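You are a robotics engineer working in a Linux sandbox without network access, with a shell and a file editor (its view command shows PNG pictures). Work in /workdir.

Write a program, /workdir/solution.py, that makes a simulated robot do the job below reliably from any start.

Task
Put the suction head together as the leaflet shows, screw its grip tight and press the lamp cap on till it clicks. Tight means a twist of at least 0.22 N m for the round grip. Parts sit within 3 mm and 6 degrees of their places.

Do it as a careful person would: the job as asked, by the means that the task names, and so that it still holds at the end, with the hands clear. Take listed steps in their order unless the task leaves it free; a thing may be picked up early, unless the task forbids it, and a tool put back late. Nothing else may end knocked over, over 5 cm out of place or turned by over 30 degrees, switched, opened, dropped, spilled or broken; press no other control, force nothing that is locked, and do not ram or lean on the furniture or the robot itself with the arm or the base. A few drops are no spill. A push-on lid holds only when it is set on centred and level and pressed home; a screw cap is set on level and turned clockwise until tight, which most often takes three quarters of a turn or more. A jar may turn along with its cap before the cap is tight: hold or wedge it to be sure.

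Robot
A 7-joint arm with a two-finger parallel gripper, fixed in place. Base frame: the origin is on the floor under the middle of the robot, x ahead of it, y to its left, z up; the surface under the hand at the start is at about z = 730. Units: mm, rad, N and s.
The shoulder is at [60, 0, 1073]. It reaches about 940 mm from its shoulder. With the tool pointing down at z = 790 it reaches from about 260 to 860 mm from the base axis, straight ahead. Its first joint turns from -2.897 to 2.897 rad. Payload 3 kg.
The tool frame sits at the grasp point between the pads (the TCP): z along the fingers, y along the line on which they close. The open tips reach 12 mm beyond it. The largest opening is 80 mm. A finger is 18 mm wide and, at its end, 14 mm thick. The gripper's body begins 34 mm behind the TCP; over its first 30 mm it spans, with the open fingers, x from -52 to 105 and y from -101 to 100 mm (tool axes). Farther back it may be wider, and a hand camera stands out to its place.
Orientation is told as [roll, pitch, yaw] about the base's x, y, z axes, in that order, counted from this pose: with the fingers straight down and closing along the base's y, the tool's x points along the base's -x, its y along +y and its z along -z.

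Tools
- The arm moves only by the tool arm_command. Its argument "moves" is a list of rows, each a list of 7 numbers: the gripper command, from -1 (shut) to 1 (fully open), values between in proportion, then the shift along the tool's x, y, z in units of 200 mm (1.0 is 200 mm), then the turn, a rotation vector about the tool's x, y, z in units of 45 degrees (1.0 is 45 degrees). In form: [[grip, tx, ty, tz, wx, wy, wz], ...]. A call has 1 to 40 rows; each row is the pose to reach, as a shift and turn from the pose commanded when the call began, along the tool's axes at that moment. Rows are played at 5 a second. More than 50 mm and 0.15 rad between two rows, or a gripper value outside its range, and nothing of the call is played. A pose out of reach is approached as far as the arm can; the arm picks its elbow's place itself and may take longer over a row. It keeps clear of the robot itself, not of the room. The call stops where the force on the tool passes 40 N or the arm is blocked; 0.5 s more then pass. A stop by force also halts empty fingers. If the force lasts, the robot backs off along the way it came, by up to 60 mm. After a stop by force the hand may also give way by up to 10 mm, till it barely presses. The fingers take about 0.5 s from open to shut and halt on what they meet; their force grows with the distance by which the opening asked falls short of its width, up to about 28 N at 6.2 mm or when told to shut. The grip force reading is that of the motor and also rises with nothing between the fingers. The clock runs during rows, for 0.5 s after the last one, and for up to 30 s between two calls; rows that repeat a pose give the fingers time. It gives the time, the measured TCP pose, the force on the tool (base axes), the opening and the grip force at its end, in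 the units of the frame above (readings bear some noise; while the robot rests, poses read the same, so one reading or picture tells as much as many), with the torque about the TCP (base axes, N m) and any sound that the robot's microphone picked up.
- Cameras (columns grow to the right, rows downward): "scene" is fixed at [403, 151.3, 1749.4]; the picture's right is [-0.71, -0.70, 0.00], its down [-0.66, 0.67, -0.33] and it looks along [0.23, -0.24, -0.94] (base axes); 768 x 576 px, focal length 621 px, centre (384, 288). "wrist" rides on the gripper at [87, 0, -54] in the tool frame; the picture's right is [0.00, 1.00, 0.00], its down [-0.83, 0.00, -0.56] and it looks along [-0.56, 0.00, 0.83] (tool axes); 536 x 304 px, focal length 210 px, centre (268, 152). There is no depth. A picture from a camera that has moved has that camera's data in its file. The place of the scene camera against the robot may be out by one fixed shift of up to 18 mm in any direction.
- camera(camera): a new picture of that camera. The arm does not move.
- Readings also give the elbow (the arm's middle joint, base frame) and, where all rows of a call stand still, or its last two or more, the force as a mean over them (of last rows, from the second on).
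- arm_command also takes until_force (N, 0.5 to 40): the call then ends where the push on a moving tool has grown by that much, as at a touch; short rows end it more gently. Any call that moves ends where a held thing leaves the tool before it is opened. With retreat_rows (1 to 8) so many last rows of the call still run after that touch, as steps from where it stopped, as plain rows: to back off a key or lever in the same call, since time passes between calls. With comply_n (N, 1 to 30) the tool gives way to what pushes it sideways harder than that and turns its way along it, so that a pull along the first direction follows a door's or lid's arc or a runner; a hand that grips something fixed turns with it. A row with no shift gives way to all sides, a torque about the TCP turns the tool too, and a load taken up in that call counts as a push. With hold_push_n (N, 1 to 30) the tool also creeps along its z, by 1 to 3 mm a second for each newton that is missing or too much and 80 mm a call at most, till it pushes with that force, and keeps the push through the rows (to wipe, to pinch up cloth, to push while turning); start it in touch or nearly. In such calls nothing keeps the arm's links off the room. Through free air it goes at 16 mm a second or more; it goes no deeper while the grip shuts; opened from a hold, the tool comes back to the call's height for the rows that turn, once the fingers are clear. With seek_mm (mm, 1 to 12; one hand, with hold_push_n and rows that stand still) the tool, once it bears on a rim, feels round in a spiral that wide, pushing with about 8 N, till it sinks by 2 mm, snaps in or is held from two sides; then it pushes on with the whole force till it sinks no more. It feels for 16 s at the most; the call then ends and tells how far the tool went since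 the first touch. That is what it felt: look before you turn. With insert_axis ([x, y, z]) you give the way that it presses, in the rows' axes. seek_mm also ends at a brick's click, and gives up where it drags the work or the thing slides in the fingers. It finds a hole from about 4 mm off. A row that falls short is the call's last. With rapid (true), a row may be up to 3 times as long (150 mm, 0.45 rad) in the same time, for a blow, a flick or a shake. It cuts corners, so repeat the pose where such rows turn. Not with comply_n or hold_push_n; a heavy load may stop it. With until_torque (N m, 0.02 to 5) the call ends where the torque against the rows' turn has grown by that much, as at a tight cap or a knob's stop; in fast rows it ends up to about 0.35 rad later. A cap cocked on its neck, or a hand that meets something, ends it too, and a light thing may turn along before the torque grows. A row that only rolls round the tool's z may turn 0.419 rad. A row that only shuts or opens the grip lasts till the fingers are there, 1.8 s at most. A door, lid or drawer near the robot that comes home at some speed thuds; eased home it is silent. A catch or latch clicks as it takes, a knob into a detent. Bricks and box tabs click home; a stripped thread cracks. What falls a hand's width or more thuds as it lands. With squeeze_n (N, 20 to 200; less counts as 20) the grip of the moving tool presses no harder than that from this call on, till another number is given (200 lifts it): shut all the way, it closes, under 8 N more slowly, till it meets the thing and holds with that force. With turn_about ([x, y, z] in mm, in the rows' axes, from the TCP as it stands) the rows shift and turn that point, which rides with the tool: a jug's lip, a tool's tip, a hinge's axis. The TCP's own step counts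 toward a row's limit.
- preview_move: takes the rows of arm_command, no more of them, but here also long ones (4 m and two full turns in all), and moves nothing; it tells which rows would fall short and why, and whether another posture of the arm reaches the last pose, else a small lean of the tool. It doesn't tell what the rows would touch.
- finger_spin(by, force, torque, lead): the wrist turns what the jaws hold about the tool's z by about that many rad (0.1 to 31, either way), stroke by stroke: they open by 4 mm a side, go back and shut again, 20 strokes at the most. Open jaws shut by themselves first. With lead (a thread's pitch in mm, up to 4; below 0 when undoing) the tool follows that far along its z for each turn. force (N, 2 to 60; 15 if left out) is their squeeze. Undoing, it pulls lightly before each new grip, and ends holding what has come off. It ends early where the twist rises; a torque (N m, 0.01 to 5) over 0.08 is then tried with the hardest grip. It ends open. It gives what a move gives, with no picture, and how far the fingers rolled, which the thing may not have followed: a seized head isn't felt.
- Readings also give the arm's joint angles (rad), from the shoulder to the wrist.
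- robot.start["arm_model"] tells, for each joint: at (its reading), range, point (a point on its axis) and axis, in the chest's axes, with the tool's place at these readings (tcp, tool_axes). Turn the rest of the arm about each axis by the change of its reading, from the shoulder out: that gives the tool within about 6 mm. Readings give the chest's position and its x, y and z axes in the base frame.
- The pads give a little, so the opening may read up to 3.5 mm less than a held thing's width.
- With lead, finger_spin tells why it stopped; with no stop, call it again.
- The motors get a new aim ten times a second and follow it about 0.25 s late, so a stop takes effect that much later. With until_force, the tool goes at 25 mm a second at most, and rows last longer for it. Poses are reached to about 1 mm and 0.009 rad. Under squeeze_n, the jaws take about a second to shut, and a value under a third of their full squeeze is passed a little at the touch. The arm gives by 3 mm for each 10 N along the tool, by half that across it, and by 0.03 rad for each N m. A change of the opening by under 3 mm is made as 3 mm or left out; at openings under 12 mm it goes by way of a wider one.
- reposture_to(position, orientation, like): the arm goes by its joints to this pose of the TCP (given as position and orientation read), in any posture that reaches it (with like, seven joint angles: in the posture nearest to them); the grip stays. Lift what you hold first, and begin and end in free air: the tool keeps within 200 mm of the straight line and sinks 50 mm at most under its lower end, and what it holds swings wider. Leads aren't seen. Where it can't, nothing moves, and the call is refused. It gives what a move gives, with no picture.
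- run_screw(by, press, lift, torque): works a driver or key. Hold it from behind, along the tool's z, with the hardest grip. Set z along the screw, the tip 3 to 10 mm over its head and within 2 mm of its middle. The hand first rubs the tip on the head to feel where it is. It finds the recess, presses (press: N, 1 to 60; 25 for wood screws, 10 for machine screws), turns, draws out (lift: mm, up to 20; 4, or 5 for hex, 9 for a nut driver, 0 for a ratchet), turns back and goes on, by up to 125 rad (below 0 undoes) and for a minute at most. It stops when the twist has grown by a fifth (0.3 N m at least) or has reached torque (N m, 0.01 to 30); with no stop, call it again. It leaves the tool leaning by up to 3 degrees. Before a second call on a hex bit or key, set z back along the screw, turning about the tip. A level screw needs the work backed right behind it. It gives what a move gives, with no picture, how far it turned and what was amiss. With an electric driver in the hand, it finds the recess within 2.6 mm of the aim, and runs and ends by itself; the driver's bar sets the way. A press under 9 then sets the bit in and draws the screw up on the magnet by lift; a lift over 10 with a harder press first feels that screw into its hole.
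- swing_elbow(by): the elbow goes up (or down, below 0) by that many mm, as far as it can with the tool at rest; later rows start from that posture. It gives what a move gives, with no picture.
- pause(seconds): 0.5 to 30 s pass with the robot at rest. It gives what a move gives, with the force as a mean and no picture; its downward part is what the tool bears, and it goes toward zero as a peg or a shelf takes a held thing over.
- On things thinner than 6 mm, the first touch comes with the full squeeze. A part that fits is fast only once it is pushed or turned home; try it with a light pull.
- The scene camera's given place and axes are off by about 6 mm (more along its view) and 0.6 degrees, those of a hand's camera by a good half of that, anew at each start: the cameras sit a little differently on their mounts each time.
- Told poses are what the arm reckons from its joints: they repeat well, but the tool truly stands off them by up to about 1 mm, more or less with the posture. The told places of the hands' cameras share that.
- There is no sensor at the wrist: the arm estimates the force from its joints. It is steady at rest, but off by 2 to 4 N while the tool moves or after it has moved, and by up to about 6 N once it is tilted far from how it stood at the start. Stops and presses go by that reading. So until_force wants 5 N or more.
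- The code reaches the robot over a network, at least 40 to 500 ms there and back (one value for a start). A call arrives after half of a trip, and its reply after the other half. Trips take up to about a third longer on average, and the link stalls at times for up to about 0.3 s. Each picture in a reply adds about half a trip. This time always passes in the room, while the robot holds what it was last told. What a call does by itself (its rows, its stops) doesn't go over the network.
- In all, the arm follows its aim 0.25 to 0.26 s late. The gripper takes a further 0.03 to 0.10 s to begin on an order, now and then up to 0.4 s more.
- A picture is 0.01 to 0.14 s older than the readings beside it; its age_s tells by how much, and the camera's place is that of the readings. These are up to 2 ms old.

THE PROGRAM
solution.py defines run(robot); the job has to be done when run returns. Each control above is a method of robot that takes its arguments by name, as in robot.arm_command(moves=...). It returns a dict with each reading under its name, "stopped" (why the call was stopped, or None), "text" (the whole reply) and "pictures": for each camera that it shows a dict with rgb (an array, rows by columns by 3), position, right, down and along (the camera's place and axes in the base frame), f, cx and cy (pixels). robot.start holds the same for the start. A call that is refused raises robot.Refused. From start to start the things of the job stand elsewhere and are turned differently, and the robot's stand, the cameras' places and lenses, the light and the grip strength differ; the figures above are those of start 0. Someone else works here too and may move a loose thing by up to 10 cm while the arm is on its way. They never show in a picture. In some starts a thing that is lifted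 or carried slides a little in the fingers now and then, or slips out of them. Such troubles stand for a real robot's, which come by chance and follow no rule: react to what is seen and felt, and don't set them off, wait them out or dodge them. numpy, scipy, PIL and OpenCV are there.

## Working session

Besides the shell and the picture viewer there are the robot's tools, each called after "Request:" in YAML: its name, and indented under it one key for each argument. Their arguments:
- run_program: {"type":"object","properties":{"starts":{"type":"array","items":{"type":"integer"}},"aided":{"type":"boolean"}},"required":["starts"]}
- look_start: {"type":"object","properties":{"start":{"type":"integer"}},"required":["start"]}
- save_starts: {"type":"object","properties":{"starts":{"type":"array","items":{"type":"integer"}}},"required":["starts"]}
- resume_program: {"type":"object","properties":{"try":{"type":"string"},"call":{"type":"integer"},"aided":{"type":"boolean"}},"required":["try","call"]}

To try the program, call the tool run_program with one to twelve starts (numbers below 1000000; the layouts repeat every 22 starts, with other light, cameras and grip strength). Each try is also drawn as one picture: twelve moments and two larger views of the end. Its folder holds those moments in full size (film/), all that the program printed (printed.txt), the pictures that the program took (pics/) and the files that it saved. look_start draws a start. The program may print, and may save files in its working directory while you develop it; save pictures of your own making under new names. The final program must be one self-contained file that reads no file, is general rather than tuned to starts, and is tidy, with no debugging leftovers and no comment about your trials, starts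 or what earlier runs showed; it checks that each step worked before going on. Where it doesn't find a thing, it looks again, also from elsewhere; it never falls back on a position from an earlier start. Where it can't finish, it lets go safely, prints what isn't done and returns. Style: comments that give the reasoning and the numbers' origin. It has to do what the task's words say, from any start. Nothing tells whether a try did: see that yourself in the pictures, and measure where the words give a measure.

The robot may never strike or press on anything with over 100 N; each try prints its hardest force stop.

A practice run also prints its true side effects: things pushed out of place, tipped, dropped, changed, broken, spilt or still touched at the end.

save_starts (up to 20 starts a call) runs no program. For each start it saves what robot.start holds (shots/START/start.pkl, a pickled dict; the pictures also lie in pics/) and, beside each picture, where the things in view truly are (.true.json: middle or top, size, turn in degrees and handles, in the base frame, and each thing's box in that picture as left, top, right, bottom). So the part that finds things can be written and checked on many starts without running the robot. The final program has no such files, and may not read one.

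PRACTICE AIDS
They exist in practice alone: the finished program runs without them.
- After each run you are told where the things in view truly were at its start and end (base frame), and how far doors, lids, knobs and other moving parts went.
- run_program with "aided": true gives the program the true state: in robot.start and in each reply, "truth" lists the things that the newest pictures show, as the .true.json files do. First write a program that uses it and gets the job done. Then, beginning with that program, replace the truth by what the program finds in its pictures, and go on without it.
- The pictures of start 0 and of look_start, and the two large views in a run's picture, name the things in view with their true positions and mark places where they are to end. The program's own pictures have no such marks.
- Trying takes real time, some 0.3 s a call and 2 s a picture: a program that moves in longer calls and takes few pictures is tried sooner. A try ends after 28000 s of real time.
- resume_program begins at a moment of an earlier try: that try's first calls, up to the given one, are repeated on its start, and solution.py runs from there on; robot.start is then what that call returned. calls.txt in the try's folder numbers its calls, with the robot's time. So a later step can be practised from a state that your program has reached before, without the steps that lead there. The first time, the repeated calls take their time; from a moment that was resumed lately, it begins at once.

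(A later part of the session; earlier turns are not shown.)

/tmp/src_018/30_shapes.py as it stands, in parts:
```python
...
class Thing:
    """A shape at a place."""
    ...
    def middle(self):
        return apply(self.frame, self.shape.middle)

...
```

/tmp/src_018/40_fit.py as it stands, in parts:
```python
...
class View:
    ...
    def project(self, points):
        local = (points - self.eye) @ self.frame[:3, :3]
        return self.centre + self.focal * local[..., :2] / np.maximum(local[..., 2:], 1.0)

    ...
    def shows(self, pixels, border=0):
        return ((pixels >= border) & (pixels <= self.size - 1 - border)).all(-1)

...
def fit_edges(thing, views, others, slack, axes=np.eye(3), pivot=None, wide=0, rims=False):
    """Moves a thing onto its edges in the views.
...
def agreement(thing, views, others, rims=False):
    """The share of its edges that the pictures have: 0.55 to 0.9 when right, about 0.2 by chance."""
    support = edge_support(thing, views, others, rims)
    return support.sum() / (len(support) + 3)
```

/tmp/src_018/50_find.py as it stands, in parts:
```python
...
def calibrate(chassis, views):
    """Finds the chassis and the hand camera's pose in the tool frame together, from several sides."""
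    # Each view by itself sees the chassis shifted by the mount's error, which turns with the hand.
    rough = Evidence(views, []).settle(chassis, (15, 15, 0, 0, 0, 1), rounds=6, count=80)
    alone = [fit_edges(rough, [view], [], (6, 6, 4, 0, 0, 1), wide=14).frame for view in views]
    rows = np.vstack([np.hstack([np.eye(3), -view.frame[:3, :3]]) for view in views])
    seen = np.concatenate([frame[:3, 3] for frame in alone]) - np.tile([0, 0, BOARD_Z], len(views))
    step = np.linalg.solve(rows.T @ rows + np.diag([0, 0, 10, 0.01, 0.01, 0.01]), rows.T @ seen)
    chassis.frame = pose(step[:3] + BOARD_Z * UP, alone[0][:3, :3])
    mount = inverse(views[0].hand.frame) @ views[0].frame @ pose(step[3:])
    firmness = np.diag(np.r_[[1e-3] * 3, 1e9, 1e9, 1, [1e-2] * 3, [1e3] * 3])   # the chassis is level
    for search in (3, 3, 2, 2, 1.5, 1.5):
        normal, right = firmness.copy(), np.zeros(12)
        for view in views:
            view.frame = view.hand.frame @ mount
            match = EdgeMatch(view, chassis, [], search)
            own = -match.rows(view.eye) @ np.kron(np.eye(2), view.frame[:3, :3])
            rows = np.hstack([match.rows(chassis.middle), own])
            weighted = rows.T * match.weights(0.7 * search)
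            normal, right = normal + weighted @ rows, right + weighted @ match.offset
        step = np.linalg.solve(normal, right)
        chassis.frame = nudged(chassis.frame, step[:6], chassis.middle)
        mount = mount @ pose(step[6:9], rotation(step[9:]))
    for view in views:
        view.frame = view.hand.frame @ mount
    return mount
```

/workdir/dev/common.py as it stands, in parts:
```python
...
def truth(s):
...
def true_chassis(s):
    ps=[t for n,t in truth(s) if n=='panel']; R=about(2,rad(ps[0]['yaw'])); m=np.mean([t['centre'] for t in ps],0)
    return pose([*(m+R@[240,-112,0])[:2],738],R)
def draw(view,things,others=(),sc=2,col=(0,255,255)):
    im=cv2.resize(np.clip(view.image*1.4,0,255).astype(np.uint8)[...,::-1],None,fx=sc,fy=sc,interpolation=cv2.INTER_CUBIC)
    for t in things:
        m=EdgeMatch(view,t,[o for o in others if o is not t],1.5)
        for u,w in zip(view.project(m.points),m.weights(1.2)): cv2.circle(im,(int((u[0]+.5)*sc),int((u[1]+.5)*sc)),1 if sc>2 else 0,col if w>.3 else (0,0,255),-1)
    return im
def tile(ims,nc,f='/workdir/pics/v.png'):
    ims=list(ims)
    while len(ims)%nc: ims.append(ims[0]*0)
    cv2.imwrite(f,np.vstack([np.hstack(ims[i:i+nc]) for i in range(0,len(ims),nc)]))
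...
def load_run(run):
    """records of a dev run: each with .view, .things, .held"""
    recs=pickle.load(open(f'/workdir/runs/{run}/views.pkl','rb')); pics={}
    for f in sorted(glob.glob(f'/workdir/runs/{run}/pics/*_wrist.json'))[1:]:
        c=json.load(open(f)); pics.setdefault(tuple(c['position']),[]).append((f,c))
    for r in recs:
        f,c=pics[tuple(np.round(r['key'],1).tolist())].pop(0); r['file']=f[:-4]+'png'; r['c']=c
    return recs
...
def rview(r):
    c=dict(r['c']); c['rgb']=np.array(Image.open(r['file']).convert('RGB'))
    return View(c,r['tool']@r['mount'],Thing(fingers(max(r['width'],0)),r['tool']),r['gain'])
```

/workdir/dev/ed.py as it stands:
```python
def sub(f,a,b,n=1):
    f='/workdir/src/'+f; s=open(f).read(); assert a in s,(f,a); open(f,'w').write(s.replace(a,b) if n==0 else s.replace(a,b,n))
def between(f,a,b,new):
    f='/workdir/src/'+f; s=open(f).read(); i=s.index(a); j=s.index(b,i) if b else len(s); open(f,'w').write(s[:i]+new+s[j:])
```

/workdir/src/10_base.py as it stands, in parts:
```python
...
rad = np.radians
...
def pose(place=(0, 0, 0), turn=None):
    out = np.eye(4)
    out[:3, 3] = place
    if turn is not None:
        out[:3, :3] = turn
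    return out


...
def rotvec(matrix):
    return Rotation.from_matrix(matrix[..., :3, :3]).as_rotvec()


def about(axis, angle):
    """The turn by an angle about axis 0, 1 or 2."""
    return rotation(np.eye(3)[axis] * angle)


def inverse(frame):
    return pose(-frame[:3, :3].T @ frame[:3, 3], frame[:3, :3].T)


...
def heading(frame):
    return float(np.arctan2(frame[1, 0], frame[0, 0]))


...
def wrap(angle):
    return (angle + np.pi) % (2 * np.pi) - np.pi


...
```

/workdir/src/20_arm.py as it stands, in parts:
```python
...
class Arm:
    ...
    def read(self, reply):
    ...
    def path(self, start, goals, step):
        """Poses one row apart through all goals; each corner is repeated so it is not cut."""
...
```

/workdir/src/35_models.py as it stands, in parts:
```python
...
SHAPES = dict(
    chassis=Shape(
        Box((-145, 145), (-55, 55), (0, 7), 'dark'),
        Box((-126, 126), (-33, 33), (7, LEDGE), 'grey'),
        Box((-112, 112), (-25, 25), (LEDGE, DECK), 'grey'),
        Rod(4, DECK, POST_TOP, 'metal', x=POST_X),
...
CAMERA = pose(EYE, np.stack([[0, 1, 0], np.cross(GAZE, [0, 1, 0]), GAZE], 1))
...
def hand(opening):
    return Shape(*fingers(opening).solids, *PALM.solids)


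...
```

```bash
cd /workdir; cat > /tmp/a.py <<'E'
exec(open('/workdir/dev/load.py').read())
R=load_run('023_start65')
ims=[]
for n in (0,1,2,3,4,5):
    v=rview(R[n]); ims.append(np.clip(v.image*1.4,0,255).astype(np.uint8)[::-1,::-1,::-1])
tile(ims,2); print(R[5]['gain'], inverse(CAMERA)@R[5]['mount'])
E
cat dev/load.py; python3 /tmp/a.py; cat src/40_fit.py
```

```text
import glob as _g
for f in sorted(_g.glob('/workdir/src/[0-9]*.py'))+['/workdir/dev/common.py']: exec(compile(open(f).read(),f,'exec'))
[1.06659359 1.04067755 1.0450769 ] [[ 0.99990535 -0.01274055 -0.00519253  2.94766518]
 [ 0.01273018  0.99991692 -0.00202553 -0.16208413]
 [ 0.00521791  0.00195924  0.99998447  5.87928899]
 [ 0.          0.          0.          1.        ]]


# ----------------------------------------------------------------------------------------------
# Pictures, and the exact fit of a shape to their edges
# ----------------------------------------------------------------------------------------------

class View:
    """A picture with its camera's pose, whose axes point right, down and along the view."""

    def __init__(self, picture, frame, hand=None, gain=1.0):
        self.frame = frame
        self.focal = picture['f']
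        self.centre = np.array([picture['cx'], picture['cy']]) - 0.5
        self.image = cv2.GaussianBlur((picture['rgb'] * gain).astype(np.float32), (0, 0), 0.7)
        self.size = np.array(self.image.shape[1::-1])
        self.hand = hand                        # the fingers, which show in the hand camera

    def colours(self):
        return colour_scores(self.image)

    @property
    def eye(self):
        return self.frame[:3, 3]

    def project(self, points):
        local = (points - self.eye) @ self.frame[:3, :3]
        return self.centre + self.focal * local[..., :2] / np.maximum(local[..., 2:], 1.0)

    def rays(self, pixels):
        flat = (pixels - self.centre) / self.focal
        return np.concatenate([flat, np.ones_like(flat[..., :1])], -1) @ self.frame[:3, :3].T

    def shows(self, pixels, border=0):
        return ((pixels >= border) & (pixels <= self.size - 1 - border)).all(-1)

    def sample(self, pixels):
        if not len(pixels):
            return np.zeros(pixels.shape[:2] + (3,))
        pixels = pixels.astype(np.float32)
        return cv2.remap(self.image, pixels[..., 0], pixels[..., 1], cv2.INTER_CUBIC,
                         borderMode=cv2.BORDER_REPLICATE)

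    def sees(self, points, things):
        """Which points are in the picture, and neither behind a thing nor behind the fingers."""
        seen = self.shows(self.project(points), 3)
        seen[seen] = ~hidden(self.eye, points[seen], [*things, self.hand] if self.hand else things)
        return seen

    def shows_well(self, thing, others):
        corners = apply(thing.frame, thing.shape.corners)
        return norm(thing.middle - self.eye) < 330 and self.sees(corners, others).mean() > 0.75


class Edges:
    """The picture's nearest clear edges at some pixels, looked for across the given directions."""

    def __init__(self, view, pixels, along, search):
        self.along, self.across = along, along[:, ::-1] * [1, -1]
        # The change of colour over one pixel, in quarter-pixel steps across each edge.
        steps = np.arange(-search - 0.75, search + 0.76, 0.25)
        line = pixels[:, None] + steps[:, None] * self.across[:, None]
        colours = sum(view.sample(line + k * along[:, None]) for k in (-1, 0, 1)) / 3
        change, steps = norm(colours[:, 4:] - colours[:, :-4], axis=2), steps[3:-3]
        left, here, right = change[:, :-2], change[:, 1:-1], change[:, 2:]
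        peaks = here * ((here >= left) & (here > right))
        pick = np.arange(len(pixels)), (np.sqrt(peaks) * np.exp(-(steps / search) ** 2)).argmax(1)
        bend = np.minimum(left[pick] - 2 * here[pick] + right[pick], -1e-6)
        between = np.clip((left[pick] - right[pick]) / bend / 2, -0.5, 0.5)
        self.offset, self.strength, self.profile = steps[pick[1]] + 0.25 * between, peaks[pick], here
        self.pixels = pixels + self.offset[:, None] * self.across

    def weights(self, scale):
        """Faint edges (grain gives up to 3 grey levels a pixel) and far ones count for little."""
        return np.clip((self.strength - 2.5) / 5, 0, 1) / (1 + (self.offset / scale) ** 2) ** 2


class EdgeMatch(Edges):
    """The edges of a thing in one view, or only its rims (those that run across the picture)."""

    def __init__(self, view, thing, others, search, rims=False):
        depth = max(norm(thing.middle - view.eye), 60)
        gap = max(2.5 * depth / view.focal, thing.shape.reach / 40)
        points, tangents = thing.shape.edges(apply(inverse(thing.frame), view.eye), gap)
        points, tangents = apply(thing.frame, points), tangents @ thing.frame[:3, :3].T
        pixels = view.project(points)
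        along = view.project(points + 0.1 * tangents) - pixels
        keep = view.sees(points, others) & (norm(along, axis=1) > 0.02 * view.focal / depth)
        if rims:
            keep &= np.abs(unit(along)[:, 0]) > 0.45
        super().__init__(view, pixels[keep], unit(along[keep]), search)
        self.points = points[keep]
        # How far an edge moves across itself in the picture for each mm that its point moves.
        local = (self.points - view.eye) @ view.frame[:3, :3]
        inward = -(self.across * local[:, :2]).sum(1, keepdims=True) / local[:, 2:]
        self.slope = np.hstack([self.across, inward]) * view.focal / local[:, 2:] @ view.frame[:3, :3].T

    def rows(self, pivot):
        """The offsets' change with a shift of the thing and with its turn about the pivot."""
        return np.hstack([self.slope, np.cross(self.points - pivot, self.slope)])


class Landmarks:
    """The clear edges of a held part. It rides with the camera, so they stay put unless it slides.

    The sides of a round part are left out: they mirror the room, and a slide hardly moves them.
    """

    def __init__(self, view, part):
        match = EdgeMatch(view, part, [], 1.5, rims=part.shape.round)
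        clear = match.weights(1.5) > 0.5
        self.pixels, self.along = match.pixels[clear], match.along[clear]

    def persist(self, view):
        """Some fade against a new background, but a swivel takes all those far from the pads."""
        if len(self.pixels) < 6:
            return False
        kept = Edges(view, self.pixels, self.along, 1.5).weights(1.0) > 0.3
        rows = self.pixels[:, 1]
        upper, rims = rows < (rows.min() + rows.max()) / 2, np.abs(self.along[:, 0]) > 0.45
        shares = [kept[group].mean() for group in (upper, ~upper, upper & rims, ~upper & rims) if group.sum() > 5]
        dbg('   marks', kept.mean(), shares, len(kept))
        return kept.mean() > 0.5 and min(shares, default=1) > 0.2


def nudged(frame, steps, pivot):
    """The frame after a shift and a turn about the pivot (six numbers), or after each of many."""
    turns = rotation(steps[..., 3:])
    out = np.tile(np.eye(4), steps.shape[:-1] + (1, 1))
    out[..., :3, :3] = turns @ frame[:3, :3]
    out[..., :3, 3] = pivot + turns @ (frame[:3, 3] - pivot) + steps[..., :3]
    return out


def best_of(score, spread, rounds, count):
    """Random search for six numbers round zero, narrowing on the best eighth of each round."""
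    centre = np.zeros(6)
    for _ in range(rounds):
        tries = centre + spread * RANDOM.normal(size=(count, 6)) * (np.arange(count) > 0)[:, None]
        best = tries[np.argsort(-score(tries))[:count // 8]]
        centre, spread = best.mean(0), 0.3 * spread + 0.7 * best.std(0)
    return centre


def fit_edges(thing, views, others, slack, axes=np.eye(3), pivot=None, wide=0, rims=False):
    """Moves a thing onto its edges in the views.

    slack: how far it may plausibly be from where it is now, as three shifts (mm) along the
    axes and three turns (degrees) about them, through the pivot. Zero holds it fast.
    wide: first search so many pixels for the pose that has most edges, not the nearest ones.
    """
    pivot = thing.middle if pivot is None else pivot
    basis = np.kron(np.eye(2), axes) * np.r_[slack[:3], rad(slack[3:])]
    moved, amount = thing, np.zeros(6)
    for search in [wide, wide] * bool(wide) + [2.5, 2, 1.5, 1.5]:
        matches = [EdgeMatch(view, moved, others, search, rims) for view in views]
        rows = np.vstack([m.rows(pivot + (basis @ amount)[:3]) for m in matches]) @ basis
        if search == wide:
            profiles = np.sqrt(np.minimum(np.vstack([m.profile for m in matches]), 20))

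            def score(tries):
                at = (4 * (tries @ rows.T + search) + 0.5).clip(0, 8 * search).astype(int)
                return profiles[np.arange(len(rows)), at].sum(1) - ((amount + tries) ** 2).sum(1)

            amount = amount + best_of(score, 1.0, rounds=7, count=400)
        else:
            offsets = np.concatenate([m.offset for m in matches])
            weighted = rows.T * np.concatenate([m.weights(0.7 * search) for m in matches])
            amount = amount + np.linalg.solve(weighted @ rows + np.eye(6), weighted @ offsets - amount)
        moved = thing.at(nudged(thing.frame, basis @ amount, pivot))
    return moved


def edge_support(thing, views, others, rims=False):
    """For each edge point that should show, from 0 to 1: whether the pictures have it there."""
    return np.concatenate([EdgeMatch(view, thing, others, 1.5, rims).weights(1.2) for view in views])


def agreement(thing, views, others, rims=False):
    """The share of its edges that the pictures have: 0.55 to 0.9 when right, about 0.2 by chance."""
    support = edge_support(thing, views, others, rims)
    return support.sum() / (len(support) + 3)
```

View /workdir/pics/v.png

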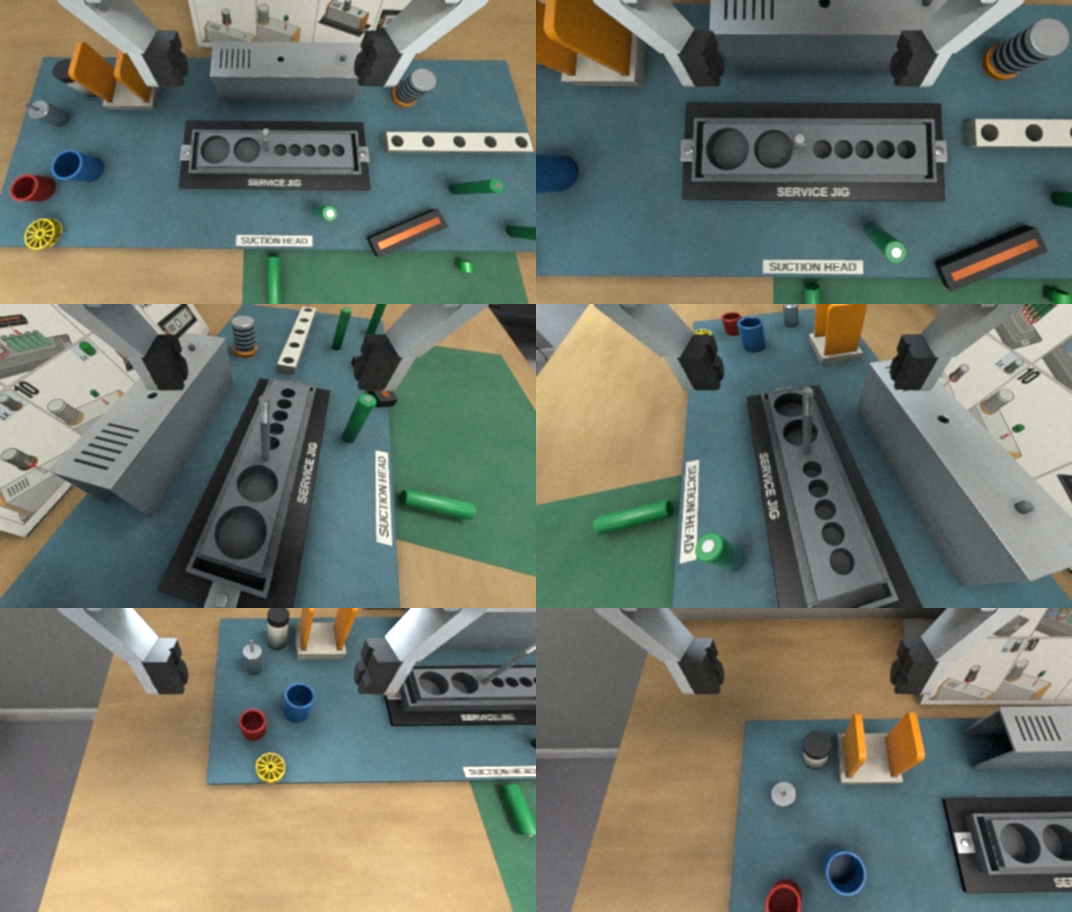

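```bash
cd /workdir; grep " mount \[" runs/023_*/log.txt | cut -c10-190; cat > /tmp/a.py <<'E'
exec(open('/workdir/dev/load.py').read())
R=load_run('023_start65')
T=[]
for k,t in truth(65):
    c=np.array(t['centre'],float); sh=SHAPES[k]
    if k in('cap',) or abs(c[2]-739)<1.5: continue
    fl=738 if k!='cell' or c[2]>766 else 730
    T.append(Thing(sh,pose([c[0],c[1],fl+(3.5 if k=='cover' else 0)],about(2,rad(t['yaw']))),k))
T.append(Thing(SHAPES['chassis'],true_chassis(65),'chassis'))
ims=[]
for n in (0,4,5,6,7,8):
    v=rview(dict(R[n],mount=R[5]['mount'],gain=R[5]['gain'])); ims.append(draw(v,T,T,sc=2)[::-1,::-1][:430,150:950])
tile(ims[:4],2)
E
python3 /tmp/a.py
```

```text
start45/log.txt:22 mount [-0.16,0.63,-2.78]r[0.1,0.0,-0.1] chassis chassis@[640.1,0.0,792.7]/0 [0.78,0.87,0.82,0.83]
start46/log.txt:20 mount [2.05,-0.75,1.08]r[-0.4,-0.1,0.5] chassis chassis@[640.2,-50.6,792.5]/0 [0.79,0.88,0.89,0.86]
start56/log.txt:24 mount [2.75,1.7,-1.31]r[0.3,-0.3,0.4] chassis chassis@[641.0,0.7,793.7]/0 [0.84,0.9,0.88,0.9]
start57/log.txt:23 mount [1.69,-3.52,3.68]r[-0.2,0.6,-0.9] chassis chassis@[640.5,99.9,793.5]/0 [0.82,0.89,0.89,0.89]
start58/log.txt:25 mount [2.97,-0.21,0.95]r[0.1,-0.5,0.4] chassis chassis@[640.0,-0.2,793.0]/0 [0.8,0.92,0.89,0.89]
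start59/log.txt:21 mount [-3.83,0.57,1.21]r[0.2,0.0,0.2] chassis chassis@[640.4,-0.3,792.9]/0 [0.81,0.88,0.92,0.91]
start60/log.txt:21 mount [0.73,0.92,-8.15]r[0.2,0.5,-0.5] chassis chassis@[641.0,49.6,794.2]/0 [0.81,0.91,0.87,0.88]
start61/log.txt:25 mount [0.13,-0.2,1.0]r[0.2,-0.1,0.1] chassis chassis@[523.2,451.7,792.8]/0 [0.83,0.9,0.89,0.89]
start62/log.txt:21 mount [-0.76,0.77,-2.87]r[-0.1,0.1,0.1] chassis chassis@[689.9,100.6,793.0]/0 [0.76,0.85,0.78,0.81]
start63/log.txt:26 mount [2.21,-0.58,0.28]r[0.2,-0.0,-0.1] chassis chassis@[640.4,-49.9,793.9]/0 [0.8,0.9,0.88,0.89]
start64/log.txt:21 mount [-2.2,0.21,2.38]r[-0.1,0.3,-0.1] chassis chassis@[639.7,51.0,792.5]/0 [0.81,0.9,0.88,0.86]
start65/log.txt:24 mount [2.95,-0.16,5.88]r[0.1,-0.3,0.7] chassis chassis@[639.5,0.4,792.2]/0 [0.79,0.89,0.83,0.88]
```

View /workdir/pics/v.png

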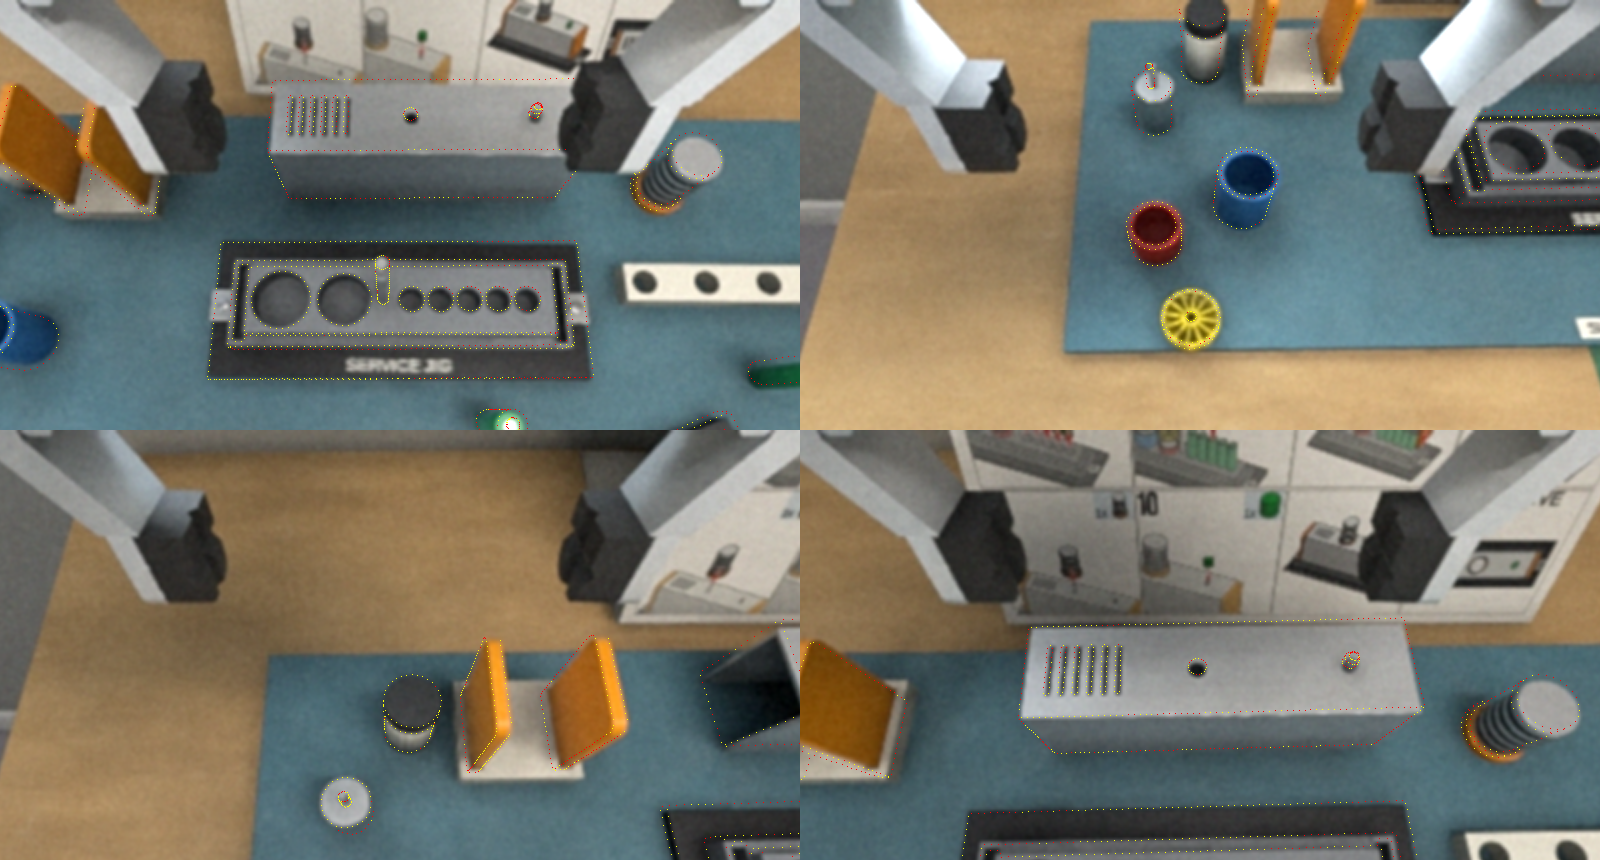

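```bash
cd /workdir; cat > /tmp/a.py <<'E'
exec(open('/workdir/dev/load.py').read())
R=load_run('023_start65')
T=[]
for k,t in truth(65):
    c=np.array(t['centre'],float); sh=SHAPES[k]
    if k not in('cup','mount','impeller','filter','motor','grip','bar'): continue
    T.append(Thing(sh,pose([c[0],c[1],738],about(2,rad(t['yaw']))),k))
ch=Thing(SHAPES['chassis'],true_chassis(65),'chassis')
print([t.kind for t in T])
for n in range(0,23):
    r=R[n]; v=rview(dict(r,mount=R[5]['mount'],gain=R[5]['gain']))
    told=pose(r['c']['position'],np.array([r['c']['right'],r['c']['down'],r['c']['along']]).T)
    d=inverse(r['tool']@CAMERA)@told
    print(n,round(r['t']),r['tool'][:3,3].round(),[round(float(agreement(t,[v],T)),2) for t in T+[ch]],d[:3,3].round(1),np.degrees(rotvec(d)).round(1),r['c'].get('age_s'))
E
python3 /tmp/a.py
```

```text
['cup', 'filter', 'mount', 'motor', 'impeller', 'bar', 'grip']
0 6 [624.   9. 990.] [0.38, 0.16, 0.35, 0.22, 0.46, 0.24, 0.44, 0.6] [ 0.8 -1.4 -0.8] [-0.1 -0.   0.1] 0.033
1 10 [670.   9. 894.] [0.13, 0.08, 0.0, 0.0, 0.0, 0.14, 0.32, 0.55] [ 1.1 -1.4 -0.6] [-0.1 -0.   0.1] 0.04
2 16 [627.  44. 898.] [0.0, 0.0, 0.0, 0.0, 0.0, 0.33, 0.42, 0.49] [-1.2 -0.2 -0.9] [-0.   0.   0.1] 0.041
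3 24 [628. -26. 898.] [0.42, 0.12, 0.41, 0.31, 0.34, 0.0, 0.0, 0.52] [1.6 0.9 0.2] [-0.1 -0.1 -0. ] 0.027
4 32 [502. 332. 956.] [0.48, 0.28, 0.67, 0.32, 0.68, 0.0, 0.0, 0.38] [ 1.2 -1.  -1.1] [-0.1  0.   0.1] 0.044
5 36 [722. 329. 956.] [0.28, 0.71, 0.28, 0.53, 0.0, 0.0, 0.0, 0.33] [ 0.7 -1.2 -0.8] [-0.1  0.   0. ] 0.047
6 42 [717.  -1. 956.] [0.25, 0.25, 0.0, 0.13, 0.0, 0.0, 0.35, 0.43] [ 0.7 -1.  -0.7] [-0.1  0.   0.1] 0.039
7 47 [ 712. -331.  956.] [0.0, 0.0, 0.0, 0.0, 0.0, 0.0, 0.43, 0.19] [ 1.  -1.3 -0.6] [-0.1 -0.   0.1] 0.047
8 52 [ 472. -327.  955.] [0.0, 0.0, 0.0, 0.0, 0.0, 0.47, 0.42, 0.31] [ 0.9 -1.  -1. ] [-0.1  0.   0.1] 0.023
9 57 [447.   3. 956.] [0.36, 0.0, 0.36, 0.22, 0.51, 0.21, 0.39, 0.5] [ 0.9 -0.9 -1. ] [-0.   0.   0.1] 0.028
10 92 [421. 159. 956.] [0.43, 0.43, 0.37, 0.23, 0.63, 0.0, 0.0, 0.29] [ 1.8 -0.3 -0.3] [-0.1 -0.1  0.1] 0.05
11 97 [629. 353. 956.] [0.43, 0.39, 0.63, 0.56, 0.48, 0.0, 0.0, 0.13] [ 2.1  0.4 -0.5] [-0.  -0.1  0. ] 0.034
12 102 [767. 195. 940.] [0.33, 0.28, 0.3, 0.25, 0.0, 0.0, 0.0, 0.08] [ 1.5 -0.1 -0.6] [-0.1 -0.   0.1] 0.043
13 107 [ 749. -185.  955.] [0.0, 0.0, 0.0, 0.0, 0.0, 0.33, 0.68, 0.35] [-0.1 -1.3 -0.9] [-0.1 -0.   0. ] 0.029
14 112 [ 617. -372.  956.] [0.0, 0.0, 0.0, 0.0, 0.0, 0.34, 0.37, 0.0] [-0.8 -0.9 -0.8] [0.  0.1 0.1] 0.054
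15 117 [ 396. -172.  956.] [0.0, 0.0, 0.0, 0.0, 0.0, 0.63, 0.0, 0.41] [-0.7 -1.1 -0.9] [-0.1  0.1  0. ] 0.055
16 140 [571. 354. 850.] [0.54, 0.27, 0.85, 0.32, 0.42, 0.0, 0.0, 0.39] [ 0.7 -0.8 -0.9] [-0.1  0.1  0. ] 0.035
17 146 [584. 338. 850.] [0.29, 0.17, 0.77, 0.22, 0.6, 0.0, 0.0, 0.0] [1.7 1.1 0.1] [-0.  -0.1  0. ] 0.049
18 173 [583. 354. 789.] [0.29, 0.12, 0.57, 0.23, 0.42, 0.0, 0.0, 0.0] [ 1.8  0.8 -0.4] [-0.  -0.1  0. ] 0.053
19 182 [582. 354. 770.] [0.24, 0.0, 0.27, 0.11, 0.28, 0.0, 0.0, 0.0] [ 1.5  0.7 -0.1] [-0.  -0.1 -0. ] 0.054
20 186 [582. 354. 893.] [0.3, 0.23, 0.02, 0.24, 0.6, 0.0, 0.0, 0.0] [ 1.6  0.9 -0.3] [-0. -0. -0.] 0.038
21 191 [641.  41. 818.] [0.0, 0.0, 0.0, 0.0, 0.0, 0.0, 0.0, 0.28] [ 1.7  0.9 -0.4] [-0.  -0.1  0. ] 0.033
22 195 [640.  41. 807.] [0.0, 0.0, 0.0, 0.0, 0.0, 0.0, 0.0, 0.29] [ 1.7  0.9 -0.4] [-0.  -0.1  0. ] 0.029
```

```bash
cd /workdir; cat > /tmp/a.py <<'E'
exec(open('/workdir/dev/load.py').read())
R=load_run('023_start65')
T=[]
for k,t in truth(65):
    c=np.array(t['centre'],float); sh=SHAPES[k]
    if k not in('cup','mount','impeller','filter','bar'): continue
    T.append(Thing(sh,pose([c[0],c[1],738],about(2,rad(t['yaw']))),k))
ch=Thing(SHAPES['chassis'],true_chassis(65),'chassis')
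for n in range(0,12):
    r=R[n]; v=rview(dict(r,mount=R[5]['mount'],gain=R[5]['gain'])); s=''
    for t in T+[ch]:
        if v.shows(v.project(t.middle[None]),10)[0]:
            f=fit_edges(t,[v],T,(3,3,0,0,0,2),wide=6); a=agreement(f,[v],T)
            if a>.5: s+=f' {t.kind[:4]}{v.project(t.middle).round().astype(int).tolist()}:{(f.middle-t.middle)[:2].round(1).tolist()}'+(f'r{np.degrees(heading(f.frame)-heading(t.frame)):.2f}' if t is ch else '')
    print(n,s.replace(', ',','))
print(R[0]['c']['f'], pickle.load(open('runs/023_start65/snaps.pkl','rb')).popitem()[1]['bench'])
E
python3 /tmp/a.py; grep -m3 " chassis \[" runs/023_start65/log.txt;  grep " chassis \[" runs/023_start65/log.txt | tail -3
```

```text
0  cup[456,134]:[3.3,0.2] moun[501,112]:[4.2,0.4] impe[491,67]:[4.4,1.4] bar[127,73]:[-2.9,2.4] chas[259,158]:[-0.6,0.6]r-0.85
1  bar[80,49]:[-3.1,2.0] chas[255,157]:[-0.5,0.5]r-0.82
2  bar[165,230]:[-1.6,4.2] chas[267,174]:[-0.6,0.5]r-0.88
3  cup[321,272]:[2.9,-1.5] moun[341,282]:[3.8,-0.4] impe[373,268]:[2.6,2.3] chas[260,159]:[-0.6,0.3]r-0.94
4  cup[239,208]:[-1.4,-1.3] filt[260,283]:[-1.9,-3.4] moun[283,186]:[-0.3,-0.8] impe[265,144]:[-0.3,-0.2] chas[29,244]:[-5.9,-1.2]r-0.84
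5  cup[227,43]:[-0.6,1.9] filt[256,160]:[-0.1,-0.1] moun[285,11]:[0.0,2.4]
6  cup[520,37]:[3.7,1.5] chas[264,69]:[-0.1,1.7]r-0.86
7 
8  bar[362,165]:[1.6,-0.5] chas[505,250]:[4.5,-1.8]r-0.94
9  cup[454,233]:[2.9,-2.5] moun[499,212]:[3.9,-2.3] impe[491,173]:[3.8,-1.4] bar[139,186]:[-3.7,0.2] chas[268,269]:[-1.2,-2.0]r-0.96
10  cup[231,267]:[0.8,-2.4] moun[271,276]:[1.7,-2.2] impe[290,246]:[1.8,-1.2] chas[41,163]:[-3.6,-2.7]r-0.83
11  cup[248,83]:[-1.4,0.6] filt[169,159]:[-1.5,-1.6] moun[297,115]:[-0.3,0.9] impe[331,71]:[-0.6,1.9]
210.2 [[ -0.0152145    0.99988425   0.0000038  639.52164555]
 [ -0.99988425  -0.0152145   -0.00000524   0.44717812]
 [ -0.00000518  -0.00000388   1.         737.22892966]
 [  0.           0.           0.           1.        ]]
191   chassis [0.62,-0.54,0.06]r[-0.0,-0.0,0.0] 0.77
195   chassis [0.59,-0.56,0.3]r[-0.0,-0.0,0.0] 0.78
203   chassis [0.71,-0.63,0.45]r[-0.0,-0.0,0.0] 0.77
798   chassis [0.1,0.1,-0.01]r[-0.0,-0.0,0.0] 0.86
802   chassis [0.02,0.18,0.16]r[-0.0,-0.0,0.0] 0.84
810   chassis [0.19,0.09,0.18]r[-0.0,-0.0,0.0] 0.84
```

```bash
cd /workdir; cat > /tmp/a.py <<'E'
exec(open('/workdir/dev/load.py').read())
for d in sorted(glob.glob('runs/0[12][378]_*')):
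    if not os.path.exists(d+'/snaps.pkl'): continue
    S=pickle.load(open(d+'/snaps.pkl','rb'))
    if not S: continue
    s=int(d.split('start')[1]); b=S[min(S)]['bench']; t=true_chassis(s)
    print(d[5:], round(np.degrees(wrap(heading(b)-heading(t))),2), (b-t)[:3,3].round(1), end=' | ')
E
python3 /tmp/a.py
```

```text
017_start24 -0.1 [ 0.5  1.2 -0.3] | 017_start29 0.4 [ 0.2  0.3 -0.3] | 017_start31 0.11 [ 0.   0.1 -0.5] | 017_start32 -0.11 [-0.   0.9 -1. ] | 017_start35 -0.18 [-0.4  0.  -0.7] | 017_start36 -0.41 [ 0.2 -0.1 -0.1] | 017_start38 -0.21 [ 0.1  0.3 -0.6] | 017_start39 -0.01 [0.2 0.7 0.8] | 017_start40 0.51 [1.1 0.6 0.7] | 017_start41 0.37 [-0.8 -0.3 -0.5] | 017_start6 -0.06 [ 0.6  1.5 -0.6] | 017_start8 0.1 [-0.   0.1 -0.4] | 018_start18 -0.02 [ 0.2  0.2 -0.6] | 018_start20 0.15 [0.1 0.7 0.1] | 018_start24 -0.16 [0.5 1.2 0.5] | 018_start35 -0.18 [-0.4 -0.1 -0.8] | 018_start38 0.06 [ 0.2  0.2 -0.6] | 018_start4 0.01 [0.4 0.2 0.2] | 018_start7 0.35 [ 0.1  0.3 -0.1] | 018_start9 0.25 [-0.   0.1 -0.9] | 023_start45 0.21 [ 0.1  0.  -0.3] | 023_start46 -0.29 [ 0.2 -0.6 -0.5] | 023_start56 -0.53 [1.  0.7 0.7] | 023_start57 0.84 [ 0.5 -0.1  0.5] | 023_start58 -0.34 [ 0.  -0.2  0. ] | 023_start59 -0.11 [ 0.4 -0.3 -0.1] | 023_start60 0.55 [ 1.  -0.4  1.2] | 023_start61 0.02 [-0.3 -0.9 -0.2] | 023_start62 -0.11 [-0.1  0.6 -0. ] | 023_start63 0.08 [0.4 0.1 0.9] | 023_start64 0.14 [-0.3  1.  -0.5] | 023_start65 -0.87 [-0.5  0.4 -0.8] | 
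```

```bash
cd /workdir; cat > /tmp/e.py <<'E'
exec(open('/workdir/dev/ed.py').read())
sub('50_find.py', """    mount = inverse(views[0].hand.frame) @ views[0].frame @ pose(step[3:])
    firmness""", """    return adjust(chassis, views, inverse(views[0].hand.frame) @ views[0].frame @ pose(step[3:]))


def adjust(chassis, views, mount):
    \"\"\"Moves the chassis and the camera's mount together till the edges fit in all views.\"\"\"
    firmness""")
E
python3 /tmp/e.py; cat > /tmp/a.py <<'E'
exec(open('/workdir/dev/load.py').read())
import sys
out=[]
for d in sorted(glob.glob('runs/023_*'))[int(sys.argv[1])::2]:
    R=load_run(d[5:]); S=pickle.load(open(d+'/snaps.pkl','rb')); s=int(d.split('start')[1]); b=S[min(S)]['bench']; t=true_chassis(s); row=[]
    for ns in ([0,1,2,3],[0,1,2,3,4,8],[0,1,2,3,6,9],list(range(10))):
        V=[rview(dict(R[n],mount=R[5]['mount'],gain=R[5]['gain'])) for n in ns]
        ch=Thing(SHAPES['chassis'],b.copy(),'chassis'); m=adjust(ch,V,R[5]['mount']); e=inverse(CAMERA)@m
        row.append(f"{np.degrees(wrap(heading(ch.frame)-heading(t))):5.2f} {(ch.frame-t)[:3,3].round(1)} {e[:3,3].round(1)}r{np.degrees(rotvec(e)).round(1)}".replace('  ',' '))
    print(s,' | '.join(row[:1]+row[3:]),'|',row[1][:5],row[2][:5],flush=True)
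E
sh dev/par.sh /tmp/a.py 0 1; cat dev/par.sh
```

```text
45  0.21 [ 0.1 0. -0.3] [-0.2 0.6 -2.8]r[ 0.1 0. -0.1] | -0.03 [ 0.1 -0. -0.2] [ 0.3 0.3 -2.6]r[ 0.1 -0.1 0.1] |  0.04  0.10
56 -0.53 [1. 0.7 0.7] [ 2.7 1.7 -1.3]r[ 0.3 -0.3 0.4] |  0.02 [1. 0.6 0.7] [ 2.  1.1 -1.1]r[ 0.2 -0.1 -0.2] |  0.08  0.06
58 -0.33 [ 0. -0.2 0. ] [ 3. -0.2 0.9]r[ 0.1 -0.5 0.4] | -0.03 [-0. -0.2 0. ] [ 2.3 -0.3 0.9]r[ 0.1 -0.3 0.1] | -0.03 -0.05
60  0.55 [ 1. -0.4 1.2] [ 0.7 0.9 -8.1]r[ 0.2 0.5 -0.5] | -0.03 [ 0.9 -0.5 1.2] [ 1.7 1.1 -8.2]r[0.2 0.3 0. ] |  0.00 -0.07
62 -0.11 [-0.1 0.6 -0. ] [-0.8 0.8 -2.9]r[-0.1 0.1 0.1] |  0.07 [-0.1 0.6 0.1] [-0.9 1. -2.8]r[-0.  0.1 -0. ] |  0.04 -0.00
64  0.14 [-0.3 1. -0.5] [-2.2 0.2 2.4]r[-0.1 0.3 -0.1] |  0.11 [-0.3 1. -0.4] [-2.  0.4 2.3]r[ 0.  0.2 -0.1] |  0.12  0.12
46 -0.29 [ 0.2 -0.6 -0.5] [ 2. -0.8 1.1]r[-0.4 -0.1 0.5] |  0.03 [ 0.1 -0.5 -0.2] [ 1.6 -0.9 1.1]r[-0.5 0.  0.2] | -0.04 -0.16
57  0.84 [ 0.5 -0.1 0.5] [ 1.7 -3.5 3.7]r[-0.2 0.6 -0.9] |  0.41 [ 0.5 -0.2 0.4] [ 1.8 -3.4 3.7]r[-0.1 0.6 -0.4] |  0.86 -0.05
59 -0.11 [ 0.4 -0.3 -0.1] [-3.8 0.6 1.2]r[0.2 0. 0.2] | -0.01 [ 0.4 -0.3 -0.1] [-4.  0.6 1.2]r[0.2 0.1 0.1] | -0.01 -0.12
61  0.02 [-0.3 -0.9 -0.2] [ 0.1 -0.2 1. ]r[ 0.2 -0.1 0.1] | -0.07 [-0.3 -0.9 0.2] [ 0.3 -0.2 0.8]r[ 0.2 -0.2 0.2] | -0.07 -0.10
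63  0.08 [0.4 0.1 0.9] [ 2.2 -0.6 0.3]r[ 0.2 -0. -0.1] |  0.02 [0.4 0.1 0.7] [ 2.5 -1.1 0.7]r[ 0. -0.1 -0.1] |  0.07 -0.02
65 -0.86 [-0.5 0.4 -0.8] [ 2.9 -0.2 5.9]r[ 0.1 -0.3 0.7] | -0.67 [-0.4 0.6 -0.7] [ 2.6 -0.2 5.8]r[ 0.1 -0.2 0.5] | -0.88 -0.13
export OMP_NUM_THREADS=1 OPENBLAS_NUM_THREADS=1
timeout 560 python3 -u $1 $2 > /tmp/a.txt 2>&1 & timeout 560 python3 -u $1 $3 > /tmp/b.txt 2>&1; wait; cat /tmp/a.txt /tmp/b.txt
```

```bash
cd /workdir; ls; wc -l src/*.py; ls dev; ls runs 2>/dev/null | tail -30
```

```text
dev
pics
runs
shots
solution.py
src
start0
tab.py
   190 src/10_base.py
   156 src/20_arm.py
    44 src/25_colours.py
   223 src/30_shapes.py
   122 src/35_models.py
   182 src/40_fit.py
   279 src/50_find.py
   214 src/60_plan.py
   223 src/70_shop.py
   443 src/80_job.py
   117 src/95_dev.py
  2193 total
build.sh
cal.pkl
col.pkl
collect_old.py
common.py
ed.py
fitjig.py
hand.py
lg.sh
lib0.py
load.py
mont.py
ov.py
par.sh
plans.py
resume.py
rsum.sh
sum.sh
t_cal.py
t_cal2.py
t_col.py
t_depth.py
t_dims.py
t_dims2.py
t_find.py
t_fix.py
t_h3.py
t_h4.py
t_held.py
t_leaf.py
t_map.py
t_marks.py
t_plan.py
t_rand.py
t_sim.py
t_slide.py
t_slide2.py
t_snap.py
t_why.py
tri.py
017_start39
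017_start40
017_start41
017_start6
017_start8
018_start0
018_start18
018_start20
018_start24
018_start35
018_start38
018_start4
018_start7
018_start9
019_start7
020_start7
021_start7
022_start7
023_start45
023_start46
023_start56
023_start57
023_start58
023_start59
023_start60
023_start61
023_start62
023_start63
023_start64
023_start65
```

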